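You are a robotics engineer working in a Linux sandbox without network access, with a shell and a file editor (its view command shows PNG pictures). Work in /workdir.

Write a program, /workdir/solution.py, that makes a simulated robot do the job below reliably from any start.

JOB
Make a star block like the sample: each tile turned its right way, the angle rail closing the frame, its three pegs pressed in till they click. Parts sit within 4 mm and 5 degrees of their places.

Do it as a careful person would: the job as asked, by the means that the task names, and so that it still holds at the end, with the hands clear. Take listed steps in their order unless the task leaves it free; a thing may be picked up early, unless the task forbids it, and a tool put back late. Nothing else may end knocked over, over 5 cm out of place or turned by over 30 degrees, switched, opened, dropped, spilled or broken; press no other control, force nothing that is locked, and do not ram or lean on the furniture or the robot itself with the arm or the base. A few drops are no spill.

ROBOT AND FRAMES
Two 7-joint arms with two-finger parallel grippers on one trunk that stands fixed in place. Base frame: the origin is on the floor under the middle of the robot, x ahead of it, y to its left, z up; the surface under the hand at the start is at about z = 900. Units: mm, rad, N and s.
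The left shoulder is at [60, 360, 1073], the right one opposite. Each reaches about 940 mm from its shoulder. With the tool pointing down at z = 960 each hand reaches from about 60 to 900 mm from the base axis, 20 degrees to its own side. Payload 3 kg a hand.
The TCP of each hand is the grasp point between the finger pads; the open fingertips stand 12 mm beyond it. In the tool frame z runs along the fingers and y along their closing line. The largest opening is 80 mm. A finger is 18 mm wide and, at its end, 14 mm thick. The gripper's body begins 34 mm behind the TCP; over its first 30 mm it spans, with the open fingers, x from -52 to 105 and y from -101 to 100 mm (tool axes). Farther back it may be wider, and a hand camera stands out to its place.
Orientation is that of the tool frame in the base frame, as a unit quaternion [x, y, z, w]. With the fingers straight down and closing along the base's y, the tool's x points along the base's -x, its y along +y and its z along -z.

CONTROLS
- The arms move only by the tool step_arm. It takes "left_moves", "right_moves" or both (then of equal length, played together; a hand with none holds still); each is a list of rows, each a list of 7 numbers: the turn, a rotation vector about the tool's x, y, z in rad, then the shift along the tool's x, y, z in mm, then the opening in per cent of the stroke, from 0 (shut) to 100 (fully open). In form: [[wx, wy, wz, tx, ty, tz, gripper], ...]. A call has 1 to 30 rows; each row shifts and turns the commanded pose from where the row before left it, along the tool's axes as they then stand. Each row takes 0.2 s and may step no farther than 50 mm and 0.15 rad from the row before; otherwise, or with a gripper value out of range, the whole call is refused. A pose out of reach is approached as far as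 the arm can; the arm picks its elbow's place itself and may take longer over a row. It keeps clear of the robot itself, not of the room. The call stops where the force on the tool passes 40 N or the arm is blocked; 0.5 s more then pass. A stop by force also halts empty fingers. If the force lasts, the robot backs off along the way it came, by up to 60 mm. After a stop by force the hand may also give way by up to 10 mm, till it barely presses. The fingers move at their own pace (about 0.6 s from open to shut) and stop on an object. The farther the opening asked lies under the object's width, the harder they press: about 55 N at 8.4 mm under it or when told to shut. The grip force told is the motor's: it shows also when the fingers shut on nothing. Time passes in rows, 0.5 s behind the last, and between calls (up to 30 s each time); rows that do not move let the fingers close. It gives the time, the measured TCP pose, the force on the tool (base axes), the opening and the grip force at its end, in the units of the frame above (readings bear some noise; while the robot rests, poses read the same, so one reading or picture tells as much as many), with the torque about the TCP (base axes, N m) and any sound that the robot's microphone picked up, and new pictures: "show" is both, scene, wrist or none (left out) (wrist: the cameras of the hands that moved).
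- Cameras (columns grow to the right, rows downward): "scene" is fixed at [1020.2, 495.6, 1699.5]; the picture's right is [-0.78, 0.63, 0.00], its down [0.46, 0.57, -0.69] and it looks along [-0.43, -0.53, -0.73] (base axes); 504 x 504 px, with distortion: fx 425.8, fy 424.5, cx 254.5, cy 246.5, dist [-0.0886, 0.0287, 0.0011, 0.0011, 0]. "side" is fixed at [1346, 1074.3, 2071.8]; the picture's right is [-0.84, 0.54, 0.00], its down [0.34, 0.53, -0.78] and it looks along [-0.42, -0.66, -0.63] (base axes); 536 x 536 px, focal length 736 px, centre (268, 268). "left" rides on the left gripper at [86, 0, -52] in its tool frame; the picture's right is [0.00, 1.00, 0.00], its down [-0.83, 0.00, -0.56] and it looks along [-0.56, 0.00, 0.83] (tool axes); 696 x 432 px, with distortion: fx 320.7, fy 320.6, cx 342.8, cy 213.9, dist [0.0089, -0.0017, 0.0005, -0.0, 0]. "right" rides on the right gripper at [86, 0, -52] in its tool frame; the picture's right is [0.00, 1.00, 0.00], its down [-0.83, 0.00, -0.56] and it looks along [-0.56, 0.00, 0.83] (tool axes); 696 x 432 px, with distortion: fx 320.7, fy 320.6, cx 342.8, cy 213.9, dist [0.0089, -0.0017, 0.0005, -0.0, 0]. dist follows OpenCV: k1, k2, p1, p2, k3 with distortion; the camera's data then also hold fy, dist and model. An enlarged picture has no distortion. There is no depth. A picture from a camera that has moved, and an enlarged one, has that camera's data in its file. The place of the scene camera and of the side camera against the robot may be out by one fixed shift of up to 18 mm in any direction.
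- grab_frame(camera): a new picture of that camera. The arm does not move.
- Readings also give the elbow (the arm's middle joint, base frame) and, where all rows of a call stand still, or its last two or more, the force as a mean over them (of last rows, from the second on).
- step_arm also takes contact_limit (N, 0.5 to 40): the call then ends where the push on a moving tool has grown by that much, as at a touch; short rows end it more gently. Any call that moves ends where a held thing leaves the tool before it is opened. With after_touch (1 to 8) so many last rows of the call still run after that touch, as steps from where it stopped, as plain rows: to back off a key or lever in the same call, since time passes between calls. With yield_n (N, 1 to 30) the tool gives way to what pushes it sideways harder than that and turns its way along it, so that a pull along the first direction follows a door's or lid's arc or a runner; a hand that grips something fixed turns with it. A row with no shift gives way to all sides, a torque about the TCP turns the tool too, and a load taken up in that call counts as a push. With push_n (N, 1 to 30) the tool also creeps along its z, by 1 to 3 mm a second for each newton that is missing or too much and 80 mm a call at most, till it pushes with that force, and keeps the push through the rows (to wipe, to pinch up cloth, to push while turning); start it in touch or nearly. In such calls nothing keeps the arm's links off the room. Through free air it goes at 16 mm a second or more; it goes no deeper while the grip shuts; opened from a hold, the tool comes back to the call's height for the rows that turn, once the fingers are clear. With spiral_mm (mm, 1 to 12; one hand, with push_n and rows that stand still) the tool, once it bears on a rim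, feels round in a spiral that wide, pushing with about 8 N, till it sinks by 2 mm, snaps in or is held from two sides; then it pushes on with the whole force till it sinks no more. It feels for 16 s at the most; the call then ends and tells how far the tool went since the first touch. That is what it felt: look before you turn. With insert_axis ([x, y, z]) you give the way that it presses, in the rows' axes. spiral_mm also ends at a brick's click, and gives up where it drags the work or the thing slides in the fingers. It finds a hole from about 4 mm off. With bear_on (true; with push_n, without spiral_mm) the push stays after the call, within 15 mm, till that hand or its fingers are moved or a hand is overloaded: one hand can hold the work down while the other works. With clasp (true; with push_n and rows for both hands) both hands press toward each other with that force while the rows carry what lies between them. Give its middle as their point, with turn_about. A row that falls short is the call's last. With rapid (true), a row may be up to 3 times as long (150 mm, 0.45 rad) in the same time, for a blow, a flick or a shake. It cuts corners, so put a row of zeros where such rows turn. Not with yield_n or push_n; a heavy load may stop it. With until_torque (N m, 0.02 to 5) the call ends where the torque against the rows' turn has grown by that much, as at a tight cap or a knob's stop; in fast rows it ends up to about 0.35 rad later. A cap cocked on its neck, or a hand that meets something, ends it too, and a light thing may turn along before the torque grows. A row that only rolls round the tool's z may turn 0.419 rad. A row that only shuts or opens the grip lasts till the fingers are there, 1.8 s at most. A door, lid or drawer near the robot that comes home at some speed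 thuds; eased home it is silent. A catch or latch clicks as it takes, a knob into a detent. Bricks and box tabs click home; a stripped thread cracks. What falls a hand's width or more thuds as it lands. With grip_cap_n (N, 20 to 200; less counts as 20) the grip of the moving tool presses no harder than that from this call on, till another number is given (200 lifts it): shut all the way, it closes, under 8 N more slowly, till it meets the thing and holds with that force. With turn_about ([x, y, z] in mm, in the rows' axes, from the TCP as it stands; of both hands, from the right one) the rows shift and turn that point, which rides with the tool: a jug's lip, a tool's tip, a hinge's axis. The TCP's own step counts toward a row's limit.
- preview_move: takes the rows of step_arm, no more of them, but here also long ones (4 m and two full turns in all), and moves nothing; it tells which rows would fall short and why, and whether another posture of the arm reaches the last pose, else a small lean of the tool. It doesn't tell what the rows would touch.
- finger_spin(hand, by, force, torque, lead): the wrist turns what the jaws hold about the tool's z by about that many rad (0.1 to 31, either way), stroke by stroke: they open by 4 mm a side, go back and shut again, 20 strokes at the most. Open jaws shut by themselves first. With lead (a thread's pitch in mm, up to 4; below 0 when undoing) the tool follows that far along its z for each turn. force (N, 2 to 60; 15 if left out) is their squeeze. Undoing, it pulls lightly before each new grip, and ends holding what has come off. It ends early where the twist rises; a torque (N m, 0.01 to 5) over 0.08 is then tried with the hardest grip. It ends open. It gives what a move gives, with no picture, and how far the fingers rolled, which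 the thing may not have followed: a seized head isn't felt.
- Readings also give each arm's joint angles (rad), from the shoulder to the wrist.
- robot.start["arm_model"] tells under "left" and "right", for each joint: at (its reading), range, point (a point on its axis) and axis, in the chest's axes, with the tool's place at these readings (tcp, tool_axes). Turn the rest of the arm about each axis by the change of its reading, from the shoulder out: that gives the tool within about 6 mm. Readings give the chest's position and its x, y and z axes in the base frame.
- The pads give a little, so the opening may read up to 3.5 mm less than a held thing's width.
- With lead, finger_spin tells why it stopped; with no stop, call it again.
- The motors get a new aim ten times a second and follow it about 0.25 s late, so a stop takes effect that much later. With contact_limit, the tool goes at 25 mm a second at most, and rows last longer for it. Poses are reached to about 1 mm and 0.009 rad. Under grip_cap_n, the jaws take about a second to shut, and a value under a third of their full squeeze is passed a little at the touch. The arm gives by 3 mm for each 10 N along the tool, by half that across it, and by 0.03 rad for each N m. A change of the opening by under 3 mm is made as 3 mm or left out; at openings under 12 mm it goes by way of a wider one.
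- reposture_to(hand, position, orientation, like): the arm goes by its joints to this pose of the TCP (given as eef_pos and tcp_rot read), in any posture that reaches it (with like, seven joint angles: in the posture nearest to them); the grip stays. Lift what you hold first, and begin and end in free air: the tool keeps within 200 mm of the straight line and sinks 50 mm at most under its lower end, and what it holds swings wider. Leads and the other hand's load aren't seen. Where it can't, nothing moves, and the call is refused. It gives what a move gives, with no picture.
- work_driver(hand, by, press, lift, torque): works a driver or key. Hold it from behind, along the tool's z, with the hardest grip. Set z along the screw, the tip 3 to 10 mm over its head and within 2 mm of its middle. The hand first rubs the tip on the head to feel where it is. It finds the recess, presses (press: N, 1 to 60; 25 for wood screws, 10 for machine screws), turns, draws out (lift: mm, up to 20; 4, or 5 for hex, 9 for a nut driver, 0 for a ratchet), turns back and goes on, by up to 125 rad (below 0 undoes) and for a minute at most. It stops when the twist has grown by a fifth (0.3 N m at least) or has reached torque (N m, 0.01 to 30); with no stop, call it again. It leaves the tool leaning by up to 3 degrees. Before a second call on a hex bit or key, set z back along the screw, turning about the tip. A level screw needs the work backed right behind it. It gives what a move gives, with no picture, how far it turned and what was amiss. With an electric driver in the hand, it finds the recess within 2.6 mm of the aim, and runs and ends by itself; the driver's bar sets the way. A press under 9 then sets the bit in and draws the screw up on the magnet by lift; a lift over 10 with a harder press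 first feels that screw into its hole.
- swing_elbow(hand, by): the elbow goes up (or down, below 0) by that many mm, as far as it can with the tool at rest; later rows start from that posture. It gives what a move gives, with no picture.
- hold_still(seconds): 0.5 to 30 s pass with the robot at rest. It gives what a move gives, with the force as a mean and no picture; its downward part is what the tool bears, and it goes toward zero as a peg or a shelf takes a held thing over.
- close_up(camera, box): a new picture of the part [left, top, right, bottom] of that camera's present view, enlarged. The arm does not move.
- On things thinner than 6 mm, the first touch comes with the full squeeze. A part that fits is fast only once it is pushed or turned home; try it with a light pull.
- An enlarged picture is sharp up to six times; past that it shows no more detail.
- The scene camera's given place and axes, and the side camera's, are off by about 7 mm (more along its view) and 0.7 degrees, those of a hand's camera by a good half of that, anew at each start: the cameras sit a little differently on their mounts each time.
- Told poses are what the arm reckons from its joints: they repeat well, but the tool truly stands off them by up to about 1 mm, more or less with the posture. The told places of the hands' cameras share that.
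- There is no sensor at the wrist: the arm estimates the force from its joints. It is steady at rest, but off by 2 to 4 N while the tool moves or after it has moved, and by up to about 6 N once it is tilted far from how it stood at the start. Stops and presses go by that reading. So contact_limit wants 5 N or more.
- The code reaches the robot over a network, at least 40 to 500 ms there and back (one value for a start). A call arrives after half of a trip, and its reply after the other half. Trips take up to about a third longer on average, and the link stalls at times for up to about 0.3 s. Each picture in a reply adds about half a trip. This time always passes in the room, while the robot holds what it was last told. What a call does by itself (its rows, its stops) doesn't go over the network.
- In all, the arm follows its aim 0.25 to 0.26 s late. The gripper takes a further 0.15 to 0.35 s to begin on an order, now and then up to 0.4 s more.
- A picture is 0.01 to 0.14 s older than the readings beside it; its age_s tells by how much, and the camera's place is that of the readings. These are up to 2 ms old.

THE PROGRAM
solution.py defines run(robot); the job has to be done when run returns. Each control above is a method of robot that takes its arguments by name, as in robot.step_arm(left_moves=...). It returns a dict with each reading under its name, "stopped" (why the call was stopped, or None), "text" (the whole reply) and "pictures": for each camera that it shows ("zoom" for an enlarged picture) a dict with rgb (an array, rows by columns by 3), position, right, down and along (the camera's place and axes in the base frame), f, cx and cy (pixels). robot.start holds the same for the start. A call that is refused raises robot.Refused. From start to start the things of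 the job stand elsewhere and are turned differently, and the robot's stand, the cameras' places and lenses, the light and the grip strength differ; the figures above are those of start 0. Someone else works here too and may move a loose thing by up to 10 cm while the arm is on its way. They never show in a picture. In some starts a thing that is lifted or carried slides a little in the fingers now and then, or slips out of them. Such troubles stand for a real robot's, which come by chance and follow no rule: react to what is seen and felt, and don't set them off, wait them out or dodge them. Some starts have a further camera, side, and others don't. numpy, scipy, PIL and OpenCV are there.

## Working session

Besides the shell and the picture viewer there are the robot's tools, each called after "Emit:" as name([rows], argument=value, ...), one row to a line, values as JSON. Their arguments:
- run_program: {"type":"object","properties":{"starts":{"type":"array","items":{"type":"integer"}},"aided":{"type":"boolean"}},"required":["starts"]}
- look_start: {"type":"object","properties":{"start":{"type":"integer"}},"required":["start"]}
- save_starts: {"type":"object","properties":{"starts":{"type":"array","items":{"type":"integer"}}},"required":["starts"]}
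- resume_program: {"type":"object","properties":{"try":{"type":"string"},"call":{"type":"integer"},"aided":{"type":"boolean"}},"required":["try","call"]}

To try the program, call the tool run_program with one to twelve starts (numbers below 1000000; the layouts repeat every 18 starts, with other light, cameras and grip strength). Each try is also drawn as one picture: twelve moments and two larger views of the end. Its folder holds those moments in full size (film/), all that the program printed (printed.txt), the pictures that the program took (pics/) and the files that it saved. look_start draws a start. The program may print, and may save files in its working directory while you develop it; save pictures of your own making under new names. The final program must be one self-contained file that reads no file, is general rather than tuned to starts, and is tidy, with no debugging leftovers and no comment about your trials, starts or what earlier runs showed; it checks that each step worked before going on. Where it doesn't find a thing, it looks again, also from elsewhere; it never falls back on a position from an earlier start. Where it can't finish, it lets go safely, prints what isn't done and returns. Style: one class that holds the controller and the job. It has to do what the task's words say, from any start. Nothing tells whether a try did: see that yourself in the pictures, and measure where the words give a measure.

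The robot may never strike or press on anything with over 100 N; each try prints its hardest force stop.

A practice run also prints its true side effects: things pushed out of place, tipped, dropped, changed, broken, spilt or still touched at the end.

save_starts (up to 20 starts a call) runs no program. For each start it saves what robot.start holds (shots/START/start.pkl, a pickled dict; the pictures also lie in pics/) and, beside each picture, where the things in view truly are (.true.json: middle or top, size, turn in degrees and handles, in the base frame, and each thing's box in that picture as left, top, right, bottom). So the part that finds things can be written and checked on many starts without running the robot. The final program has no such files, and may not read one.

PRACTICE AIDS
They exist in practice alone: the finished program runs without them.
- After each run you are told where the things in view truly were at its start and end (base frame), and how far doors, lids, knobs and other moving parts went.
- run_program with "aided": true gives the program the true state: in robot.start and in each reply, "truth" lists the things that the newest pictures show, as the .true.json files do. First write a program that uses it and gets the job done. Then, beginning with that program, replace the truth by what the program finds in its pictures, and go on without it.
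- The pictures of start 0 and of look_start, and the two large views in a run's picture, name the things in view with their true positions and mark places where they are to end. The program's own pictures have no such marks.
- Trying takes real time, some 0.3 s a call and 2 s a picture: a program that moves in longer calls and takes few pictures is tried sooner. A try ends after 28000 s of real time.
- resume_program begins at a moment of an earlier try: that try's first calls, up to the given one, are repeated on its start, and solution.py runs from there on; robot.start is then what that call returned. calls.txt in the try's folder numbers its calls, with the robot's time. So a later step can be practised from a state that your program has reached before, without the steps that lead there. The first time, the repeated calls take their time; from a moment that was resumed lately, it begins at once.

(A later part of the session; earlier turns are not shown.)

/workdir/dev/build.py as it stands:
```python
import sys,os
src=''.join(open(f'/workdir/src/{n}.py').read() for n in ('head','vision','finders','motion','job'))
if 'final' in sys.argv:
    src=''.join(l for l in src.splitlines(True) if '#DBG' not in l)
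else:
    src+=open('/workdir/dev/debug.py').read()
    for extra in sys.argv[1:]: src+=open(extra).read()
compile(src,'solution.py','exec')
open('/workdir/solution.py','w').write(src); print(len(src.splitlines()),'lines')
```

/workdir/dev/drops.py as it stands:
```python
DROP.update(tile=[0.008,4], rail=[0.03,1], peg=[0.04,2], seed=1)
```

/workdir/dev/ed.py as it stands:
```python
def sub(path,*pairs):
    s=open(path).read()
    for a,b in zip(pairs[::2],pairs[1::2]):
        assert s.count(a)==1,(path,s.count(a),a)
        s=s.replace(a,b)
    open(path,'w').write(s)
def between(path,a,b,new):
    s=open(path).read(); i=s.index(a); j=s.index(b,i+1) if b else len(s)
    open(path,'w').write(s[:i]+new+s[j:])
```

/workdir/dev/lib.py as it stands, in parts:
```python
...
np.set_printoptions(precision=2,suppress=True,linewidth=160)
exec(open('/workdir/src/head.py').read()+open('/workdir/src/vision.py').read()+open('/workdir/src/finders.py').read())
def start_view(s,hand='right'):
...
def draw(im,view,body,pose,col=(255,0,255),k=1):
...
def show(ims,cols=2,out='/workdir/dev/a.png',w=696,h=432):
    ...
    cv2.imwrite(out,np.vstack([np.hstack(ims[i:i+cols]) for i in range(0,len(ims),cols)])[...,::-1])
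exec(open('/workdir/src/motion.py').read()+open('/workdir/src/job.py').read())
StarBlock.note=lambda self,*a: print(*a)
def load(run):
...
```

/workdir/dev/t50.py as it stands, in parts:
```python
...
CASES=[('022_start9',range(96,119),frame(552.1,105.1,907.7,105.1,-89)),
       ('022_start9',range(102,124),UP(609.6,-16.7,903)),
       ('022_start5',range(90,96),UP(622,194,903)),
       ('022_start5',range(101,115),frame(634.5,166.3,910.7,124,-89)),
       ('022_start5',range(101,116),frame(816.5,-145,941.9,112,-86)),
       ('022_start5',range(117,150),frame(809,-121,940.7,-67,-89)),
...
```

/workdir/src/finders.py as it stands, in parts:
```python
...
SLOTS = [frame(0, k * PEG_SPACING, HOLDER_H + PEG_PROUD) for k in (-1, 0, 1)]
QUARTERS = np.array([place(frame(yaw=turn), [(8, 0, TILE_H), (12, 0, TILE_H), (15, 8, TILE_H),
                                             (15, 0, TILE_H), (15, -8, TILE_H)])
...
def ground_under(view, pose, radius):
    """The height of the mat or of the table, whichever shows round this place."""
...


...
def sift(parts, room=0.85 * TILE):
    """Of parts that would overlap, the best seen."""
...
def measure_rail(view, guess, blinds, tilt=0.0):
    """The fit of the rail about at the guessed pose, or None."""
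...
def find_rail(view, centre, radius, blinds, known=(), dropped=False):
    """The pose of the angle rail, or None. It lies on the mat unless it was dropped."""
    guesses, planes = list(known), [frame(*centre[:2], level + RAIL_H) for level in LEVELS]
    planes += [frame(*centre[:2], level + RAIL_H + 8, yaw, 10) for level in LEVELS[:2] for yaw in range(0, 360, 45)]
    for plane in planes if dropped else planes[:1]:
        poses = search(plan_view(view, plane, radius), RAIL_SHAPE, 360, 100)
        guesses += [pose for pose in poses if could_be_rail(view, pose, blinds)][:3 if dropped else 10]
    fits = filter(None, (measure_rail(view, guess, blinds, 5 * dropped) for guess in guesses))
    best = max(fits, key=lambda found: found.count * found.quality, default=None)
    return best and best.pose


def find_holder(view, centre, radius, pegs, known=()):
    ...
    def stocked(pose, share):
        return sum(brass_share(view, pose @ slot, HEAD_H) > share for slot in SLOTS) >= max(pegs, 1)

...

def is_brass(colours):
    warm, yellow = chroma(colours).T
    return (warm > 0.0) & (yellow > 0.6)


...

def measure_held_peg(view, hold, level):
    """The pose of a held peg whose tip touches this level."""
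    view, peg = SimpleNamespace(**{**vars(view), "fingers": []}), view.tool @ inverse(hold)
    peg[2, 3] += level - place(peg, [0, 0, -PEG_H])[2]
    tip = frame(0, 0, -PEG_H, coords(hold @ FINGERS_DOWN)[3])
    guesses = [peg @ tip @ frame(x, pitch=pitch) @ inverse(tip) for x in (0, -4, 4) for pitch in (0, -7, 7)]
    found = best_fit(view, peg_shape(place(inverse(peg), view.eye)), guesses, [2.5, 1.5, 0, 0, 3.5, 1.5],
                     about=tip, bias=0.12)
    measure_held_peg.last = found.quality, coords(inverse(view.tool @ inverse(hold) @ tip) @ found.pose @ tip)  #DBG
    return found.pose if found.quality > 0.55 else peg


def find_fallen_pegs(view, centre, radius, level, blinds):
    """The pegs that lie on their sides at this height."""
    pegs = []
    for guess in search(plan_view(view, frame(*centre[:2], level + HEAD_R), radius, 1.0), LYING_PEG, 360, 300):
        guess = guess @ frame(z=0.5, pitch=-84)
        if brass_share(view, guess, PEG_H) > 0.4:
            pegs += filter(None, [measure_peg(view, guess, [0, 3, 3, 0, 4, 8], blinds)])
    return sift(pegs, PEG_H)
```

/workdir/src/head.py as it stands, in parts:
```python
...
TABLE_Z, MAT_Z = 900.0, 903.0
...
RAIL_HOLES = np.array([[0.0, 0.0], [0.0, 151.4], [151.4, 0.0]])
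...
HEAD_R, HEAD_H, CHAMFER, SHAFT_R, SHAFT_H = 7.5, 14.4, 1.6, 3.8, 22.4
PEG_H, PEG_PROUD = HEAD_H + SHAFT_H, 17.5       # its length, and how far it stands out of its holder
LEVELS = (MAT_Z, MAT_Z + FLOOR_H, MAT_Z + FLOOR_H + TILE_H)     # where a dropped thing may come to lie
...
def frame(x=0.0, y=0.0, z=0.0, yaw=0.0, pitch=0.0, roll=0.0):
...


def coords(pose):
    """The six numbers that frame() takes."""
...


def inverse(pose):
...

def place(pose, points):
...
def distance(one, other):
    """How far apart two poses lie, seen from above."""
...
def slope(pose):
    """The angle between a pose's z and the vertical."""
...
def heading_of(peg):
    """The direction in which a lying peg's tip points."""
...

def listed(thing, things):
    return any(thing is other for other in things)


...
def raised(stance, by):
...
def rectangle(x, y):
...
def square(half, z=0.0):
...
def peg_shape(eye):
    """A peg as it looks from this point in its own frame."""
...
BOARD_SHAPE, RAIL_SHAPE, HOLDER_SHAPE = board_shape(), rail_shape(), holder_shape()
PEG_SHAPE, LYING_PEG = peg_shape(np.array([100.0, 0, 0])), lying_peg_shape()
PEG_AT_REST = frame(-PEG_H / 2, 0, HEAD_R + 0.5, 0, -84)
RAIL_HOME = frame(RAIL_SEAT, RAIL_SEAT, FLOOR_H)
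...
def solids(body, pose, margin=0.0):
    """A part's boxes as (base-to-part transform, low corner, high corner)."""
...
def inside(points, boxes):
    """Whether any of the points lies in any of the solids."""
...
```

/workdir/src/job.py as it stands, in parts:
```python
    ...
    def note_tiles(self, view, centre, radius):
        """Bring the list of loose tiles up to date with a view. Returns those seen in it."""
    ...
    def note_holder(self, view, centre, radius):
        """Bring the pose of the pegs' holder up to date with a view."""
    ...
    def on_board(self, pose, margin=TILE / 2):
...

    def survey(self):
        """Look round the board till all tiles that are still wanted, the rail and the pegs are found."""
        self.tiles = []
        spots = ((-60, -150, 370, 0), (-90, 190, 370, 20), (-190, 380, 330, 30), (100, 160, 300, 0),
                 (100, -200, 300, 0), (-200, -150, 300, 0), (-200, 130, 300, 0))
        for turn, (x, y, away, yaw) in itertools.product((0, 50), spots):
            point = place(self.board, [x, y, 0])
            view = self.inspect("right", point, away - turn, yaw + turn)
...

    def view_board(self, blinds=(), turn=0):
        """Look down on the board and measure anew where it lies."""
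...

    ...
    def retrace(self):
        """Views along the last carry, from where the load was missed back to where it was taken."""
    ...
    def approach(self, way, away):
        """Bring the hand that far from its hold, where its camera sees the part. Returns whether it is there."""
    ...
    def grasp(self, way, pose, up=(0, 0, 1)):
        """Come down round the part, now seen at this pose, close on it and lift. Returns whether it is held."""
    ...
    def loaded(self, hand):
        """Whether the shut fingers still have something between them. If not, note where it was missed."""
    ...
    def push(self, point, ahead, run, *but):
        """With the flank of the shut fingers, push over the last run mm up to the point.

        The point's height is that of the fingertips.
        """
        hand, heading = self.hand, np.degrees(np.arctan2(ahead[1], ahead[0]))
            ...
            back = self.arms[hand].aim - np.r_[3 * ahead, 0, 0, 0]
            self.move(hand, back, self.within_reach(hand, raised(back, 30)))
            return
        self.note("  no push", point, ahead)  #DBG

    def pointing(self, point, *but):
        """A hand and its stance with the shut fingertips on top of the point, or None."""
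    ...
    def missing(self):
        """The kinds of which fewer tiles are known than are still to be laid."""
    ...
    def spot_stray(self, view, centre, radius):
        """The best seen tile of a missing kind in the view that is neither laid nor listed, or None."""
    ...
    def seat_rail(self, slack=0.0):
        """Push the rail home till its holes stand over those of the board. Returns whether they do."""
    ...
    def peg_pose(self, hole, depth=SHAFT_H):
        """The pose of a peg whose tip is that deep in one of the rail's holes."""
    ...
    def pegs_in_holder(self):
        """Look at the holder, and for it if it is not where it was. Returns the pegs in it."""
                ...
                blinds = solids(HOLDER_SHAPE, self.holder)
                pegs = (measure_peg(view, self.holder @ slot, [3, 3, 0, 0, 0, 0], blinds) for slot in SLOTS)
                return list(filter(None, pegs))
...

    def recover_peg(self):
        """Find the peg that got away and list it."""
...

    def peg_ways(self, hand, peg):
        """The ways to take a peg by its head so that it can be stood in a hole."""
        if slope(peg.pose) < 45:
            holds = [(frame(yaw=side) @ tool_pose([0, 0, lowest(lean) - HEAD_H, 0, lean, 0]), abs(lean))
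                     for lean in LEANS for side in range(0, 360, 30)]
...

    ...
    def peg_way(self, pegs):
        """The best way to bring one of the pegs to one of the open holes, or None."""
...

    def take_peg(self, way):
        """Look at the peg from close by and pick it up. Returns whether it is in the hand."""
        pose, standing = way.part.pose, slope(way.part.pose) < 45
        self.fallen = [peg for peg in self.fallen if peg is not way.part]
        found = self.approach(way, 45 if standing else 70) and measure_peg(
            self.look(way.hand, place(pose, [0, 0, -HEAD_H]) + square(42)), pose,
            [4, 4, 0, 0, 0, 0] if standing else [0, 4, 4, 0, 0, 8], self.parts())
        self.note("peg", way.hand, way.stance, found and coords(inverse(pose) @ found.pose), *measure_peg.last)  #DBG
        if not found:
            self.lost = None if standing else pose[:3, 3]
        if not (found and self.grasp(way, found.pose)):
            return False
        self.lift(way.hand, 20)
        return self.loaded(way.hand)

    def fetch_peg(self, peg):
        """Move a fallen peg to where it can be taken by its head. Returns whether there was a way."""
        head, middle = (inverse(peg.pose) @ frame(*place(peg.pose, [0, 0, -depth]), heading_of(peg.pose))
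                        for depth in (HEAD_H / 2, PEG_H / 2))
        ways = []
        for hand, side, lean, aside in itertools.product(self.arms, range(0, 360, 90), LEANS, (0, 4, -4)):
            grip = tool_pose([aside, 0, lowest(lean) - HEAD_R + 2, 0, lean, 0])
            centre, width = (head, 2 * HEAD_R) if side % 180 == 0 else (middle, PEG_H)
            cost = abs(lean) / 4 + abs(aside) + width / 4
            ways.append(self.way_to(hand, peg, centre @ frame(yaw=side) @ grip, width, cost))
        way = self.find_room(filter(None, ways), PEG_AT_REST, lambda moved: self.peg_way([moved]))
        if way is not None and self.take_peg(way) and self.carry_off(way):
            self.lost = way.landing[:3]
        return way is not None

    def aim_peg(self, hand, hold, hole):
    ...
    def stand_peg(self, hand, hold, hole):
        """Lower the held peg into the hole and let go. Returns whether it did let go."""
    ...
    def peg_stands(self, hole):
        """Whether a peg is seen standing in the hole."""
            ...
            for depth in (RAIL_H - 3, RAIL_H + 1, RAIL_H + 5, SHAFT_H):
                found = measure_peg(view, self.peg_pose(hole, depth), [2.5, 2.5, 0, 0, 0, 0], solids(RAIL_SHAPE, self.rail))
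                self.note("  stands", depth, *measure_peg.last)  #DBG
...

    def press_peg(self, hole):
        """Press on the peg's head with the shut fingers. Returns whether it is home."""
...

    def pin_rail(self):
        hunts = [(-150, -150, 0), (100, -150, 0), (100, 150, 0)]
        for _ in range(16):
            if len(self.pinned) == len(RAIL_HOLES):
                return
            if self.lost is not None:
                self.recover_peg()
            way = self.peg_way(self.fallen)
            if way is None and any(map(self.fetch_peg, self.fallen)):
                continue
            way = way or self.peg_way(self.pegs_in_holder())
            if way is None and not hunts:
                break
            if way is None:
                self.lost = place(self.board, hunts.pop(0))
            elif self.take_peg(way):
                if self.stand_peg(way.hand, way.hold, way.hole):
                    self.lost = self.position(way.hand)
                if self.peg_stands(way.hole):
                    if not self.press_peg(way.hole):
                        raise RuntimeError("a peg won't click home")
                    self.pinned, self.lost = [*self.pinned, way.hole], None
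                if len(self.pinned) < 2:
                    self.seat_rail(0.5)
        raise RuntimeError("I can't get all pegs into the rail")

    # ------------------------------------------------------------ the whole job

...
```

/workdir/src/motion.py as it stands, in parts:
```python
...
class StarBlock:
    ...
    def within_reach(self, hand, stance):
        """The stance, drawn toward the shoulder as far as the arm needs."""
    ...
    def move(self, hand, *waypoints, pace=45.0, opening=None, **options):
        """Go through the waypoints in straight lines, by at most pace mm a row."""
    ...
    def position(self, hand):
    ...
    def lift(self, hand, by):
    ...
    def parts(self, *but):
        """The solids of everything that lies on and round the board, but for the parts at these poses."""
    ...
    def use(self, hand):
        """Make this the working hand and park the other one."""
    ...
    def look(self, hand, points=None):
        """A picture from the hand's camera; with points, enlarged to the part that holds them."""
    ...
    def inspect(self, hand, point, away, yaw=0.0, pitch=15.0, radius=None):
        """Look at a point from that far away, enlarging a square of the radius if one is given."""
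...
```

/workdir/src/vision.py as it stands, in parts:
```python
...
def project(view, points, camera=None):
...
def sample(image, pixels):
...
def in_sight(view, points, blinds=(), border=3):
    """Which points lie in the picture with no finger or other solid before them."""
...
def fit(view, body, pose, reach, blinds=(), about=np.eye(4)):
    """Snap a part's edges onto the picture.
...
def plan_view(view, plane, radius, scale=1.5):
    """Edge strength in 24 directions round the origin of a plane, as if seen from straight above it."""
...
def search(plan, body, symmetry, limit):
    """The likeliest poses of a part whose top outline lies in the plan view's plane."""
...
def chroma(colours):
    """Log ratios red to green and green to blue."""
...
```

View /workdir/dev/a.png

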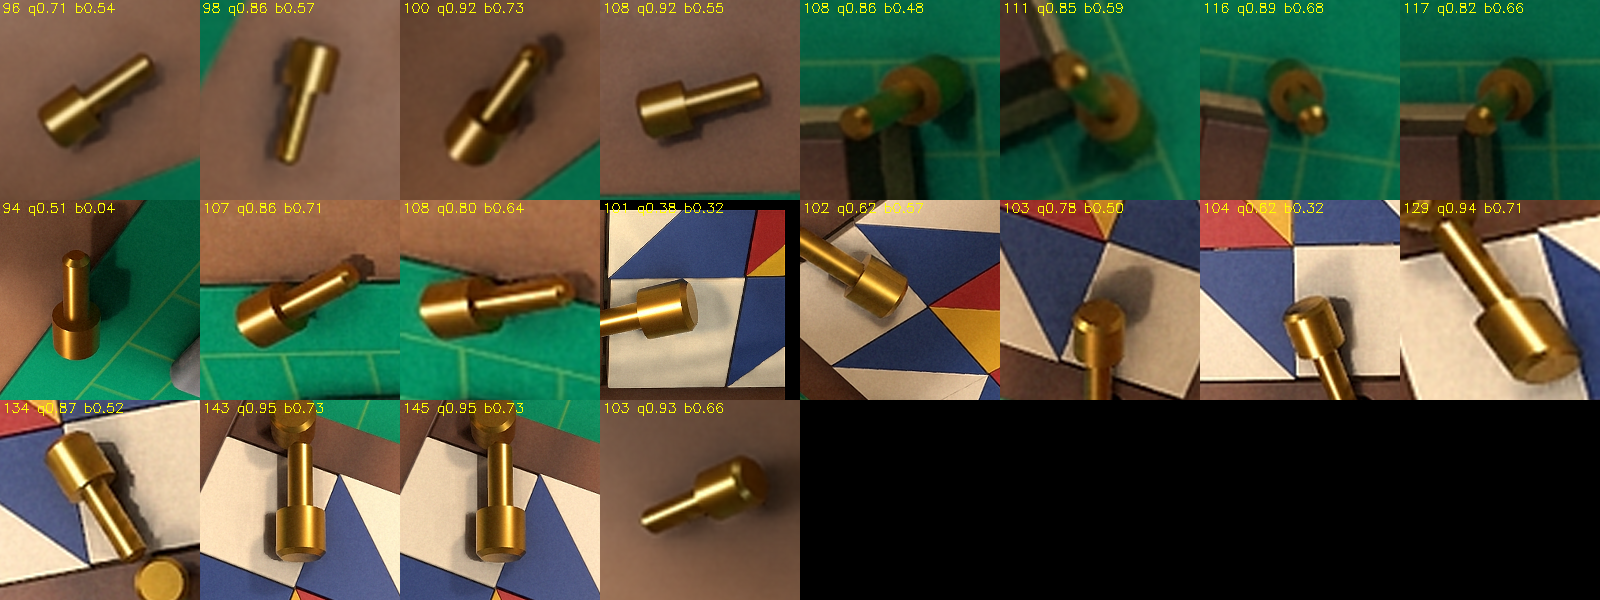

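```bash
cd /workdir && cat > /tmp/e.py <<'EOF'
exec(open('/workdir/dev/ed.py').read())
F='/workdir/src/finders.py'; J='/workdir/src/job.py'; H='/workdir/src/head.py'
between(F,'def is_brass(','def measure_held_peg(','''def is_brass(view, points, greenest=0.0):
    warm, yellow = np.moveaxis(chroma(sample(view.image, project(view, points))), -1, 0)
    return (warm > greenest) & (yellow > 0.6)


def brass_share(view, pose):
    """How much of the head of a peg at this pose has the colour of brass."""
    spots = [(x, y, z) for x, y in rectangle(1.5, 1.5) for z in np.arange(-2, -HEAD_H, -2.5)]
    return is_brass(view, place(pose, [spots])).mean()


def lustre(view, pose):
    """How much of a fallen peg is brass, which may mirror the mat, and how its brightness varies across it."""
    x, y, _ = place(inverse(pose), view.eye)
    rows = place(pose @ frame(yaw=np.degrees(np.arctan2(y, x))), PEG_ROWS)
    light = np.log(sample(view.image, project(view, rows)).sum(-1) + 24)
    return is_brass(view, rows, -0.6).mean(), np.median(np.ptp(light, axis=1))


def fit_peg(view, guess, reach, blinds):
    found = fit(view, peg_shape(place(inverse(guess), view.eye)), guess, reach, blinds)
    return fit(view, peg_shape(place(inverse(found.pose), view.eye)), found.pose, np.minimum(reach, 1), blinds)


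def measure_peg(view, guess, reach, blinds):
    """The peg that stands in a hole within reach of the guessed pose, or None."""
    found = fit_peg(view, guess, [reach, reach, 0, 0, 0, 0], blinds)
    measure_peg.last = found.quality, found.count, brass_share(view, found.pose)  #DBG
    return found if found.quality > 0.55 and found.count >= 20 and brass_share(view, found.pose) > 0.55 else None


def measure_fallen_peg(view, guess, blinds):
    """The peg that lies on its side or stands on its head about at the guessed pose, or None."""
    found = fit_peg(view, guess, [4, 4, 0, 0, 0, 0] if upended(guess) else [0, 4, 4, 0, 5, 8], blinds)
    brass, gloss = lustre(view, found.pose)
    measure_peg.last = found.quality, found.count, brass, gloss  #DBG
    if found.quality < 0.5 or found.count < 20 or brass < 0.5 or gloss < 0.3:
        return None
    return SimpleNamespace(pose=found.pose, quality=found.quality * min(1, brass + 0.3) * min(1, gloss + 0.4))


''')
between(F,'def find_fallen_pegs(',None,'''def upended_guesses(view, centre, radius, level):
    """Poses at which a peg on its head would show as brass with none beside its shaft."""
    steps = np.arange(-radius, radius, 2.0)
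    feet = place(frame(*centre[:2], level), list(itertools.product(steps, steps, [0])))
    across = np.cross(view.eye - feet, [0, 0, 1])
    across /= np.linalg.norm(across, axis=1, keepdims=True) + 1e-9
    shares = [is_brass(view, (feet + side * across)[:, None] + np.outer(heights, [0, 0, 1]), -0.6).mean(1)
              for side, heights in ((0, range(4, 37, 4)), (-5, (6, 12)), (5, (6, 12)), (-9, (28, 36)), (9, (28, 36)))]
    score = np.array([2, 0.5, 0.5, -0.5, -0.5]) @ shares * in_sight(view, feet)
    spots = [SimpleNamespace(pose=frame(*feet[k], 0, 180), quality=score[k]) for k in np.argsort(-score)[:100]]
    return [spot.pose for spot in sift(spots, 5) if spot.quality > 1.9][:12]


def find_fallen_pegs(view, centre, radius, level, blinds):
    """The pegs that lie on their sides or stand on their heads at this height."""
    plan = plan_view(view, frame(*centre[:2], level + HEAD_R), radius, 1.0)
    guesses = [guess @ frame(pitch=-89) for guess in search(plan, LYING_PEG, 360, 300)]
    guesses = [guess for guess in guesses if lustre(view, guess)[0] > 0.35]
    guesses += upended_guesses(view, centre, radius, level)
    return sift(filter(None, (measure_fallen_peg(view, guess, blinds) for guess in guesses)), HEAD_H)
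''')
sub(F,'brass_share(view, pose @ slot, HEAD_H)','brass_share(view, pose @ slot)',
'QUARTERS = np.array(','''PEG_ROWS = np.array([[(0, share * radius, -depth) for share in np.linspace(-0.7, 0.7, 9)]
                     for radius, depths in ((HEAD_R, (4, 7, 10)), (SHAFT_R, (22, 27, 32))) for depth in depths])
QUARTERS = np.array(''')
sub(H,'''def listed(thing''','''def upended(peg):
    return slope(peg) > 135


def listed(thing''','PEG_AT_REST = frame(-PEG_H / 2, 0, HEAD_R + 0.5, 0, -84)','PEG_AT_REST = frame(-PEG_H / 2, 0, HEAD_R, 0, -89)')
EOF
python3 /tmp/e.py
sed -i "s/frame(816.5,-145,941.9,112,-86)/frame(809,-131,940.7,-66,-89)/" dev/t50.py
cat > dev/t52.py <<'EOF'
src=open('/workdir/dev/t50.py').read().split("if __name__")[0]; exec(src)
from multiprocessing import Pool
def one(a):
    run,k=a; v,j=load(run)(k); out=[]
    truth=[p for r,ks,p in CASES if r==run and k in ks]
    vis=[p for p in truth if in_sight(v,place(p,[[0,0,0],[0,0,-PEG_H]]),j.parts(),10).all()]
    d=v.camera[:3,2]; pt=v.eye+d*(917-v.eye[2])/d[2]
    t=time.time()
    pegs=[]
    for level in (901.5,933):
        for peg in find_fallen_pegs(v,pt,200,level,j.parts()):
            head=place(peg.pose,[0,0,-HEAD_H/2])
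            if inside(head,j.parts()+j.fixtures) or (level>910)!=j.on_board(frame(*head),0): continue
            if any(distance(peg.pose,j.peg_pose(h))<12 for h in j.pinned): continue
            pegs.append(peg)
    s=''
    for p in vis:
        m=[q for q in pegs if distance(q.pose,p)<14]
        s+=' T%s:%s'%('u' if upended(p) else 'l', ','.join('%.2f%s'%(q.quality,'' if upended(q.pose)==upended(p) else '!') for q in m) or 'MISS')
    for q in pegs:
        if all(distance(q.pose,p)>=14 for p in truth): s+=' F%s%.2f@%d,%d'%('u' if upended(q.pose) else 'l',q.quality,*(inverse(j.board)@q.pose)[:2,3])
    return '%s %d%s'%(run[-2:],k,s) if s else ''
jobs=[('022_start9',k) for k in range(94,124)]+[('022_start5',k) for k in list(range(90,96))+list(range(101,118))+list(range(123,150))]+[('022_start12',k) for k in range(100,125)]
with Pool(2) as P: print(' | '.join(filter(None,P.map(one,jobs))))
EOF
time python3 dev/t52.py
```

```text
multiprocessing.pool.RemoteTraceback: 
"""
Traceback (most recent call last):
  File "/workdir/dev/t52.py", line 11, in one
    for peg in find_fallen_pegs(v,pt,200,level,j.parts()):
               ~~~~~~~~~~~~~~~~^^^^^^^^^^^^^^^^^^^^^^^^^^
  File "<string>", line 855, in find_fallen_pegs
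  File "<string>", line 843, in upended_guesses
  File "<string>", line 785, in is_brass
  File "<string>", line 282, in sample
cv2.error: OpenCV(4.12.0) /io/opencv/modules/imgproc/src/imgwarp.cpp:1713: error: (-215:Assertion failed) dst.cols < SHRT_MAX && dst.rows < SHRT_MAX && src.cols < SHRT_MAX && src.rows < SHRT_MAX in function 'remap'

"""

The above exception was the direct cause of the following exception:

Traceback (most recent call last):
  File "/workdir/dev/t52.py", line 24, in <module>
    with Pool(2) as P: print(' | '.join(filter(None,P.map(one,jobs))))
                                                    ~~~~~^^^^^^^^^^
cv2.error: OpenCV(4.12.0) /io/opencv/modules/imgproc/src/imgwarp.cpp:1713: error: (-215:Assertion failed) dst.cols < SHRT_MAX && dst.rows < SHRT_MAX && src.cols < SHRT_MAX && src.rows < SHRT_MAX in function 'remap'


real	0m2.004s
user	0m3.397s
sys	0m0.191s
```

```bash
cd /workdir && sed -i 's/steps = np.arange(-radius, radius, 2.0)/steps = np.arange(-radius, radius, 2.5)/' src/finders.py && time python3 dev/t52.py
```

```text
t9 96 Tl:0.65 Fl0.48@-170,265 | t9 97 Tl:0.91 Fu0.77@-168,252 | t9 98 Tl:0.77 Fl0.66@-170,264 | t9 99 Tl:0.96 Fl0.74@-169,264 Fu0.72@-163,244 | t9 100 Tl:0.73 Fu0.58@-172,259 | t9 103 Fl0.32@-119,-56 | t9 104 Fl0.48@-85,116 | t9 105 Tu:0.88 Fl0.56@-104,85 | t9 106 Tl:0.87 Tu:0.84 | t9 107 Tl:0.79 Fu0.53@-167,245 | t9 108 Tl:0.94 Tu:0.86 Fl0.60@-170,266 | t9 109 Tl:0.95 Fu0.78@-166,249 Fl0.54@-175,267 | t9 110 Tl:0.97 Fu0.71@-167,253 Fl0.57@-168,272 | t9 111 Tl:0.77 Tu:0.78 Fu0.57@-169,258 | t9 112 Fu0.73@-165,246 Fu0.46@-170,262 | t9 114 Tl:0.86 Fu0.55@-176,262 | t9 116 Tl:0.86 Tu:0.80 Fl0.56@12,1 Fl0.56@-12,-14 Fl0.47@-23,8 | t9 117 Tl:0.94 Tu:0.80 Fl0.41@-168,243 | t9 118 Tl:0.73 Fu0.48@-170,254 | t9 119 Fu0.64@32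,-288 Fu0.55@43,-301 Fl0.60@-59,-83 | t9 121 Fu0.53@-93,-93 | t5 91 Fl0.37@13,-2 | t5 92 Fu0.58@0,5 | t5 93 Tu:0.70! Fl0.65@-130,240 Fu0.61@-136,254 | t5 94 Tu:0.52 Fl0.92@-128,239 Fu0.59@-136,254 Fl0.33@-120,224 | t5 95 Tu:0.71,0.63! Fl0.70@-130,240 | t5 101 Tl:0.67 Fl0.69@29,-41 | t5 102 Tl:0.82 Fl0.55@49,-70 Fl0.47@25,-19 | t5 103 Fu0.51@-5,2 | t5 104 Tl:0.74 Fl0.50@61,-94 | t5 105 Fu0.54@-32,36 | t5 106 Tl:0.88 Fu0.66@-143,266 | t5 107 Tl:0.86 Fu0.45@-142,258 | t5 108 Tl:0.80 | t5 109 Tl:0.66 Fl0.54@59,-95 | t5 110 Fu0.57@-5,5 | t5 111 Tl:0.80 Fu0.75@-140,264 | t5 112 Tl:0.87 Fl0.67@-145,275 Fu0.52@-134,261 | t5 113 Tl:0.93 Fu0.71@-136,263 | t5 114 Tl:0.91 Fu0.57@-140,259 Fl0.50@-145,277 | t5 115 Tl:0.67,0.62 Fl0.70@253,54 Fu0.70@232,9 Fl0.68@249,14 Fl0.66@293,109 Fl0.63@291,85 Fu0.62@281,34 Fu0.47@234,-5 Fl0.72@64,-49 Fl0.67@83,-28 Fl0.67@92,-4 Fl0.65@78,-69 Fl0.64@99,17 Fl0.58@62,-92 Fl0.57@100,-69 Fl0.57@71,-7 Fl0.56@90,35 Fl0.53@82,11 Fl0.53@76,-91 Fl0.52@84,-53 Fl0.47@15,-99 | t5 116 Fl0.90@41,-47 Fl0.67@47,-62 Fl0.59@72,-95 Fl0.55@60,-82 Fl0.40@88,-92 | t5 117 Fu0.50@-3,7 | t5 128 Tl:0.97,0.81 Fl0.67@-21,10 Fu0.67@-10,0 Fl0.63@23,-39 Fl0.53@24,-12 Fl0.50@7,25 | t5 129 Tl:MISS Fu0.58@-8,0 Fl0.50@13,-6 Fl0.46@-30,12 Fl0.46@-15,-23 Fl0.43@7,30 | t5 134 Tl:0.87 Fl0.64@46,-61 | t5 135 Fl0.54@-97,-99 | t5 140 Tl:0.91 Fu0.67@56,-75 Fl0.65@46,-61 | t5 141 Tl:0.59,0.59 | t5 142 Tl:0.89 Fl0.62@46,-61 | t5 143 Tl:0.97 Fl0.62@47,-62 | t5 144 Tl:0.95 Fl0.65@47,-62 | t5 145 Tl:0.94 Fl0.61@47,-62 Fu0.54@56,-75 | t5 146 Tl:0.95 Fl0.44@-101,-94 Fl0.67@46,-62 | t5 147 Tl:0.94 Fl0.66@47,-62 | t5 148 Tl:0.93 Fl0.42@-101,-94 Fl0.68@47,-62 | t5 149 Tl:0.91 Fl0.67@47,-62 | 12 103 Tl:0.94 Fu0.53@-184,297 | 12 104 Tl:0.90 | 12 105 Tl:0.96 Fl0.49@-182,297 | 12 106 Tl:0.93 Fl0.48@-183,297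 | 12 107 Tl:0.88 | 12 108 Tl:0.78 | 12 109 Tl:0.94 | 12 110 Tl:0.76 Fl0.73@-84,-239 Fu0.50@-87,-223 Fl0.36@-90,-186 Fl0.44@-10,-22 Fl0.36@-31,6 | 12 111 Tl:0.91 | 12 112 Tl:0.78 Fu0.55@-87,-226 Fl0.44@-101,-186 Fl0.44@9,22 | 12 113 Tl:0.94 Fl0.38@-92,-185 | 12 114 Tl:0.87 Fl0.58@-83,-237 Fl0.49@-101,-186 Fl0.49@9,22 | 12 115 Tl:0.91 | 12 116 Tl:0.76 Fl0.54@-84,-238 Fl0.53@-102,-186 Fl0.49@-9,-18 Fl0.47@9,22 Fl0.42@-19,5 | 12 117 Tl:0.94 Fu0.40@-88,-219 | 12 118 Tl:0.72 Fu0.52@-87,-228 Fl0.46@9,21 Fl0.39@-19,5 | 12 123 Tl:0.83 Fl0.72@-83,-238 Fl0.47@98,-305 Fu0.44@-87,-224 | 12 124 Tl:0.94 Fu0.52@-92,-223 Fl0.44@-92,-185
real	1m25.744s
user	2m45.512s
sys	0m2.070s
```

```bash
cd /workdir && cat > /tmp/e.py <<'EOF'
exec(open('/workdir/dev/ed.py').read())
F='/workdir/src/finders.py'; J='/workdir/src/job.py'; H='/workdir/src/head.py'
between(J,'    def survey(self):','    def view_board(','''    def sweep(self, turn):
        """Views all round the board, with the hand turned by that much."""
        for x, y, away, yaw in ((-60, -150, 370, 0), (-90, 190, 370, 20), (-190, 380, 330, 30), (100, 160, 300, 0),
                                (100, -200, 300, 0), (-200, -150, 300, 0), (-200, 130, 300, 0)):
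            point = place(self.board, [x, y, 0])
            yield self.inspect("right", point, away - abs(turn), yaw + turn), point

    def survey(self):
        """Look round the board till all tiles that are still wanted, the rail and the pegs are found."""
        self.tiles = []
        for turn in (0, 50):
            for view, point in self.sweep(turn):
                self.note_tiles(view, point, 340)
                if turn and self.missing():
                    self.tiles += filter(None, [self.spot_stray(view, point, 220)])
                if self.rail is None:
                    self.rail = find_rail(view, point, 340, self.parts(), dropped=turn > 0)
                if self.holder is None:
                    self.note_holder(view, point, 340)
                self.note("survey", turn, len(self.tiles), self.missing(), self.rail is not None, self.holder is not None)  #DBG
                if not self.missing() and self.rail is not None and self.holder is not None:
                    return

''')
sub(J,'''        The point's height is that of the fingertips.
''','''        The point's height is that of the fingertips. Returns whether the hand has room to do so.
''','''            self.move(hand, back, self.within_reach(hand, raised(back, 30)))
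            return
        self.note("  no push", point, ahead)  #DBG
''','''            self.move(hand, back, self.within_reach(hand, raised(back, 30)))
            return True
        self.note("  no push", point, ahead)  #DBG
        return False
''',
'measure_peg(view, self.holder @ slot, [3, 3, 0, 0, 0, 0], blinds)','measure_peg(view, self.holder @ slot, 3, blinds)',
'measure_peg(view, self.peg_pose(hole, depth), [2.5, 2.5, 0, 0, 0, 0], solids(RAIL_SHAPE, self.rail))','measure_peg(view, self.peg_pose(hole, depth), 2.5, solids(RAIL_SHAPE, self.rail))',
'''        if slope(peg.pose) < 45:
            holds = [(frame(yaw=side)''','''        if upended(peg.pose):
            return []
        if slope(peg.pose) < 45:
            holds = [(frame(yaw=side)''')
between(J,'    def recover_peg(self):','    def peg_ways(','''    def spot_peg(self, view, centre, radius):
        """The best seen peg in the view that has fallen and is not yet listed, or None."""
        pegs = []
        for level in (TABLE_Z, MAT_Z, LEVELS[2]):
            for peg in find_fallen_pegs(view, centre, radius, level, self.parts()):
                head = frame(*place(peg.pose, [0, 0, -HEAD_H / 2]))
                ground = LEVELS[2] if self.on_board(head, 0) else ground_under(view, head, 14)
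                if (ground == level and not inside(head[:3, 3], self.parts() + self.fixtures)
                        and all(distance(peg.pose, other.pose) > PEG_H for other in self.fallen)):
                    pegs.append(peg)
        self.note("fallen", *[np.r_[peg.pose[:3, 3], heading_of(peg.pose), slope(peg.pose), 100 * peg.quality] for peg in sorted(pegs, key=lambda p: -p.quality)[:2]])  #DBG
        return max(pegs, key=lambda peg: peg.quality, default=None)

    def recover_peg(self, views):
        """Search the views for a peg that got away, and list it once a close look bears it out."""
        for view, point in views:
            peg = self.spot_peg(view, point, 200)
            if peg is not None and peg.quality > 0.55:
                point = place(peg.pose, [0, 0, -PEG_H / 2])
                peg = self.spot_peg(self.inspect(self.hand, point, 190, radius=55), point, 55)
                if peg is not None and peg.quality > 0.7:
                    self.fallen.append(peg)
                    return

''')
between(J,'    def take_peg(self, way):','    def fetch_peg(','''    def take_peg(self, way):
        """Look at the peg from close by and pick it up. Returns whether it is in the hand."""
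        pose, standing, found = way.part.pose, slope(way.part.pose) < 45, None
        self.fallen = [peg for peg in self.fallen if peg is not way.part]
        if self.approach(way, 45 if standing else 70):
            view = self.look(way.hand, place(pose, [0, 0, -HEAD_H]) + square(42))
            found = measure_peg(view, pose, 4, self.parts()) if standing else measure_fallen_peg(view, pose, self.parts())
        self.note("peg", way.hand, way.stance, found and coords(inverse(pose) @ found.pose), *measure_peg.last)  #DBG
        if found is None:
            self.lost = None if standing else pose[:3, 3]
        if found is None or not self.grasp(way, found.pose):
            return False
        self.lift(way.hand, 20)
        return self.loaded(way.hand)

    def topple_peg(self, peg):
        """Tip a peg that stands on its head onto its side. Returns whether there was a way."""
        falls = [frame(*peg.pose[:3, 3], heading) for heading in range(0, 360, 30)]
        track = [(x, y, HEAD_R) for x in range(12, 60, 6) for y in (-3, 3)]
        falls = [fall for fall in falls if not inside(place(fall, track), self.parts() + self.fixtures)]
        falls.sort(key=lambda fall: not self.peg_way([SimpleNamespace(pose=fall @ frame(25) @ PEG_AT_REST)]))
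        self.use("left" if peg.pose[1, 3] > 0 else "right")
        for fall in falls:
            if self.push(place(fall, [14, 0, PEG_H - 6]), fall[:3, 0], 26):
                self.fallen = [other for other in self.fallen if other is not peg]
                self.lost = place(fall, [25, 0, 0])
                return True
        return False

''')
sub(J,'''        """Move a fallen peg to where it can be taken by its head. Returns whether there was a way."""
''','''        """Move a fallen peg to where it can be taken by its head. Returns whether there was a way."""
        if upended(peg.pose):
            return self.topple_peg(peg)
''')
between(J,'    def pin_rail(self):','    # ------------------------------------------------------------ the whole job','''    def pin_rail(self):
        turns = [0, 50, -30]
        for _ in range(20):
            if len(self.pinned) == len(RAIL_HOLES):
                return
            if self.lost is not None:
                self.recover_peg(self.retrace())
            way = self.peg_way(self.fallen)
            if way is None and any(map(self.fetch_peg, self.fallen)):
                continue
            way = way or self.peg_way(self.pegs_in_holder())
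            if way is None and not turns:
                break
            if way is None:
                self.fallen = []
                self.recover_peg(self.sweep(turns.pop(0)))
            elif self.take_peg(way) and self.stand_peg(way.hand, way.hold, way.hole):
                if self.peg_stands(way.hole):
                    if not self.press_peg(way.hole):
                        raise RuntimeError("a peg won't click home")
                    self.pinned, self.lost = [*self.pinned, way.hole], None
                if len(self.pinned) < 2:
                    self.seat_rail(0.5)
        raise RuntimeError("I can't get all pegs into the rail")

''')
EOF
python3 /tmp/e.py; grep -n "def stand_peg" -A32 src/job.py | head -5
```

```text
792:    def stand_peg(self, hand, hold, hole):
793-        """Lower the held peg into the hole and let go. Returns whether it did let go."""
794-        arm = self.arms[hand]
795-        for _ in range(5):
796-            aimed = self.aim_peg(hand, hold, hole)
```

```bash
cd /workdir && cat > /tmp/e.py <<'EOF'
exec(open('/workdir/dev/ed.py').read())
J='/workdir/src/job.py'
sub(J,'''            elif self.take_peg(way) and self.stand_peg(way.hand, way.hold, way.hole):
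''','''            elif self.take_peg(way):
                if self.stand_peg(way.hand, way.hold, way.hole):
                    self.lost = self.position(way.hand)
''')
EOF
python3 /tmp/e.py; cat > dev/t53.py <<'EOF'
src=open('/workdir/dev/t50.py').read().split("if __name__")[0]; exec(src)
StarBlock.note=lambda self,*a: print(*[np.round(x,1) if isinstance(x,np.ndarray) else x for x in a])
for run,k in (('022_start9',105),('022_start9',108),('022_start5',93),('022_start5',94),('022_start5',104),('022_start5',141),('022_start12',108)):
    v,j=load(run)(k); j.fallen=[]; d=v.camera[:3,2]; pt=v.eye+d*(917-v.eye[2])/d[2]; t=time.time()
    p=j.spot_peg(v,pt,200); print('   ',run,k,time.time()-t)
v,j=load('022_start9')(105); j.fallen=[]; p=j.spot_peg(v,np.array([610,-20,903.]),60)
j.use=lambda h: setattr(j,'hand',h)
j.travel=lambda h,g,**k: print('travel',h,g); j.move=lambda h,*g,**k: print('move',g)
j.tool=lambda h: np.eye(4); j.reading={'right_ft_force':0}
t=time.time(); print(j.fetch_peg(p), j.lost, time.time()-t)
EOF
python3 dev/t53.py; for s in 2; do awk '/c389/{f=1} f' runs/022_start$s/log.txt | grep -E "rail|survey|board" | head -24 | cut -c1-140; done
```

```text
fallen [ 610.3  -17.1  903.  -180.   180.    87.9] [610.7 -38.7 910.5  85.2  88.9  58. ]
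    022_start9 105 2.655301332473755
fallen [552.  104.7 907.5 104.7  88.7  92.3] [ 609.3  -16.7  903.  -180.   180.    83.1]
    022_start9 108 2.144669771194458
fallen [633.4 166.1 910.5 120.3  89.1  84.8] [617.3 199.9 910.5 -58.4  92.1  78.9]
    022_start5 93 2.188162326812744
fallen [638.  160.1 910.5 121.4  89.2  71.7] [ 620.   197.8  903.  -180.   180.    63. ]
    022_start5 94 1.2754254341125488
fallen [ 809.2 -131.6  940.5  -59.9   79.8   74.1] [ 829.  -167.7  940.5  113.1   84.9   50.4]
    022_start5 104 1.7103734016418457
fallen [ 812.8 -132.4  940.5  -68.    89.6   58.8] [ 802.7 -115.6  940.5  -51.1   90.7   58.6]
    022_start5 141 1.8846638202667236
fallen [ 619.3 -478.8  910.5  -78.5   94.9   74.1]
    022_start12 108 3.0626368522644043
fallen [ 610.3  -17.1  903.  -180.   180.    87.9] [610.7 -38.7 910.5  85.3  88.9  58. ]
travel right [584.27 -17.06 966.1   90.     0.     0.  ]
move (array([584.27, -17.06, 946.1 ,  90.  ,   0.  ,   0.  ]),)
move (array([610.27, -17.06, 946.1 ,  90.  ,   0.  ,   0.  ]),)
  push [610.3 -17.1 946.1  90.    0.    0. ] False [-610.3   17.1 -946.1   90.     0.  -180. ] 0
move (array([ 648.11, -122.29, 1104.91,    0.02,   25.06,   -0.01]), array([ 648.11, -122.29, 1134.91,    0.02,   25.06,   -0.01]))
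True [635.27 -17.06 903.  ] 0.21274971961975098
      c389 TEST DROP rail row 12
  767 p78 c393 dropped rail [569.1 -222.3 918.9 2.0 3.3 -0.6]
  776 p79 c395 board 0.98 [0.2 0.6 0.1]
  780 p80 c397 survey -60 -150 0 [] False True
  785 p81 c399 survey -90 190 0 [] False True
  789 p82 c401 survey -190 380 0 [] False True
  793 p83 c403 survey 100 160 0 [] False True
  798 p84 c405 survey 100 -200 2 [] False True
  802 p85 c407 survey -200 -150 2 [] False True
  807 p86 c409 survey -200 130 2 [] False True
  811 p87 c411 survey -60 -150 2 [] True True
  824 p88 c413 board 1.00 [-0.0 -0.6 -0.0]
  826 p89 c415 board 1.00 [0.1 -0.0 0.0]
  826 p89 c415   rail seat 0.94 [5.2 7.1 10.7 7.2 5.3 1.6]
  839 p90 c421 board 1.00 [-0.1 0.0 -0.0]
  839 p90 c421   rail seat 0.88 [4.4 7.6 0.4 7.7 4.4 11.6]
  850 p91 c427 board 1.00 [-0.2 -0.1 0.0]
  850 p91 c427   rail seat 0.84 [4.3 -0.2 -0.9 -0.1 4.4 4.9]
  859 p92 c433 board 1.00 [0.2 0.4 0.0]
  859 p92 c433   rail seat 0.66 [3.9 -0.2 2.1 -0.2 3.9 1.6]
  872 p93 c439 board 1.00 [0.2 -0.0 0.0]
  872 p93 c439   rail seat 0.78 [-0.1 -0.4 -0.5 -0.4 -0.1 -0.0]
  915 p98 c464 board 1.00 [-0.1 -0.3 0.0]
  915 p98 c464   rail seat 0.69 [-0.1 -0.5 -0.3 -0.5 -0.1 -0.4]
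```

```bash
cd /workdir && cat > /tmp/e.py <<'EOF'
exec(open('/workdir/dev/ed.py').read())
F='/workdir/src/finders.py'
sub(F,'''    fits = filter(None, (measure_rail(view, guess, blinds, 5 * dropped) for guess in guesses))
    best = max(fits, key=lambda found: found.count * found.quality, default=None)
''','''    fits = [measure_rail(view, guess, blinds) for guess in guesses if slope(guess) < 0.1]
    fits += [measure_rail(view, guess, blinds, 5) for guess in guesses if dropped]
    best = max(filter(None, fits), key=lambda f: f.count * (f.quality + 0.1 * (slope(f.pose) < 0.1)), default=None)
''')
EOF
python3 /tmp/e.py; cat > dev/t54.py <<'EOF'
src=open('/workdir/dev/t50.py').read().split("if __name__")[0]; exec(src)
def u8(v): return np.ascontiguousarray(np.clip(v.image,0,255).astype(np.uint8))
for run,k,pt in (('022_start2',78,(560,-170)),('022_start12',75,(750,-380)),('021_start2',98,(600,-200))):
    v,j=load(run)(k); j.rail=None; r=find_rail(v,np.array(pt),260,j.parts(),[j.board@RAIL_HOME],True); print(coords(r))
StarBlock.note=lambda self,*a: None
ims=[]
for run,k in (('022_start5',94),('022_start5',104),('022_start5',141),('022_start12',108)):
    v,j=load(run)(k); j.fallen=[]; d=v.camera[:3,2]; pt=v.eye+d*(917-v.eye[2])/d[2]
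    p=j.spot_peg(v,pt,200); c=project(v,place(p.pose,[0,0,-18])); K=3 if v.focal[0]>600 else 6
    im=cv2.resize(u8(v),None,fx=K,fy=K,interpolation=cv2.INTER_CUBIC); draw(im,v,peg_shape(place(inverse(p.pose),v.eye)),p.pose,k=K)
    im=np.pad(im,((400,400),(400,400),(0,0))); x,y=(c*K).astype(int)+400; ims.append(im[y-330:y+330,x-330:x+330])
show(ims,4,w=420,h=420)
EOF
python3 dev/t54.py
```

```text
[ 569.7  -222.13  917.      2.02    0.      0.  ]
[ 800.5  -408.5   940.25   65.52   10.04   -1.77]
[ 671.86 -249.05  933.     36.5     0.      0.  ]
```

View /workdir/dev/a.png

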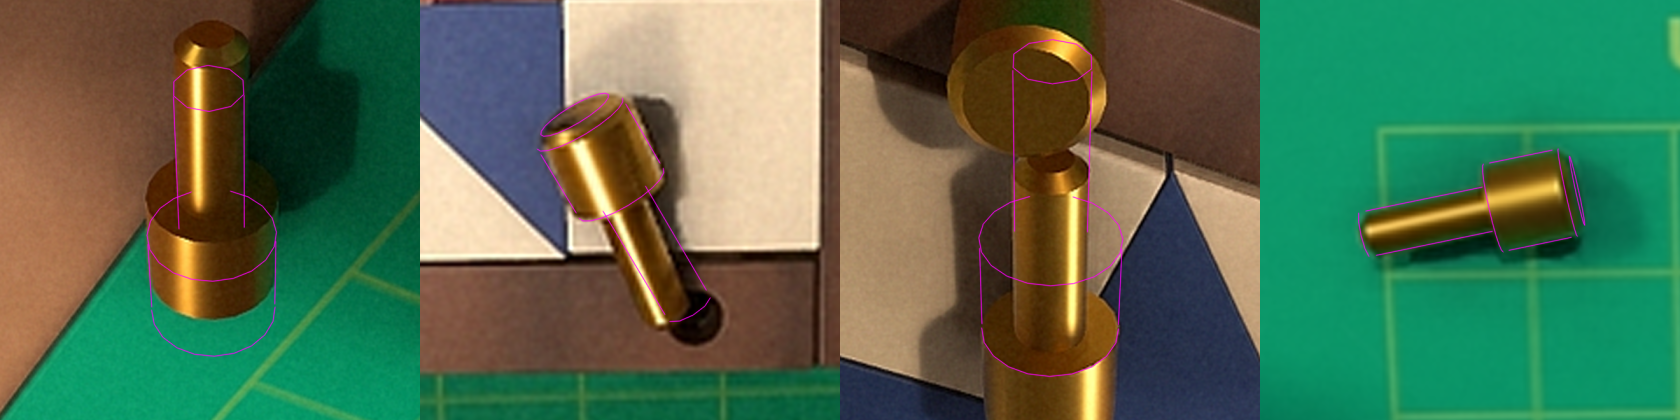

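```bash
cd /workdir && cat > /tmp/e.py <<'EOF'
exec(open('/workdir/dev/ed.py').read())
F='/workdir/src/finders.py'
sub(F,'''    return sift(filter(None, (measure_fallen_peg(view, guess, blinds) for guess in guesses)), HEAD_H)
''','''    pegs = sift(filter(None, (measure_fallen_peg(view, guess, blinds) for guess in guesses)), HEAD_H)
    guesses = [peg.pose @ frame(z=along, roll=turn) for peg in pegs[:3] if not upended(peg.pose)
               for along in (-14, -7, 0, 7, 14) for turn in (-8, 0, 8)]
    return sift([*pegs, *filter(None, (measure_fallen_peg(view, guess, blinds) for guess in guesses))], HEAD_H)
''')
EOF
python3 /tmp/e.py; python3 dev/t53.py | head -14;  echo 'DROP.update(tile=[0.004,2], rail=[0.03,1], peg=[0.05,3], seed=2)' > dev/drops.py; python3 dev/build.py dev/drops.py
```

```text
fallen [ 610.3  -17.1  903.  -180.   180.    87.9] [610.7 -38.7 910.5  85.2  88.9  58. ]
    022_start9 105 3.6417102813720703
fallen [552.  104.7 907.5 104.7  88.7  92.3] [ 609.3  -16.7  903.  -180.   180.    83.1]
    022_start9 108 3.7323052883148193
fallen [633.4 166.1 910.5 120.3  89.1  84.8] [617.1 199.7 910.5 -58.1  93.8  81.6]
    022_start5 93 3.5560123920440674
fallen [634.5 165.7 910.4 121.   91.   86.7] [ 620.   197.8  903.  -180.   180.    63. ]
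    022_start5 94 3.0948612689971924
fallen [ 810.6 -131.3  940.4  -68.9   74.7   93.3] [ 828.2 -168.   940.5  109.8   82.1   65.6]
    022_start5 104 2.364921808242798
fallen [ 808.2 -120.9  940.6  -68.1   91.    90. ] [ 817.3 -136.9  940.5  -64.6   89.7   56. ]
    022_start5 141 3.2282536029815674
fallen [ 619.3 -478.8  910.3  -78.5   95.5   75.9]
    022_start12 108 3.990701675415039
2066 lines
```

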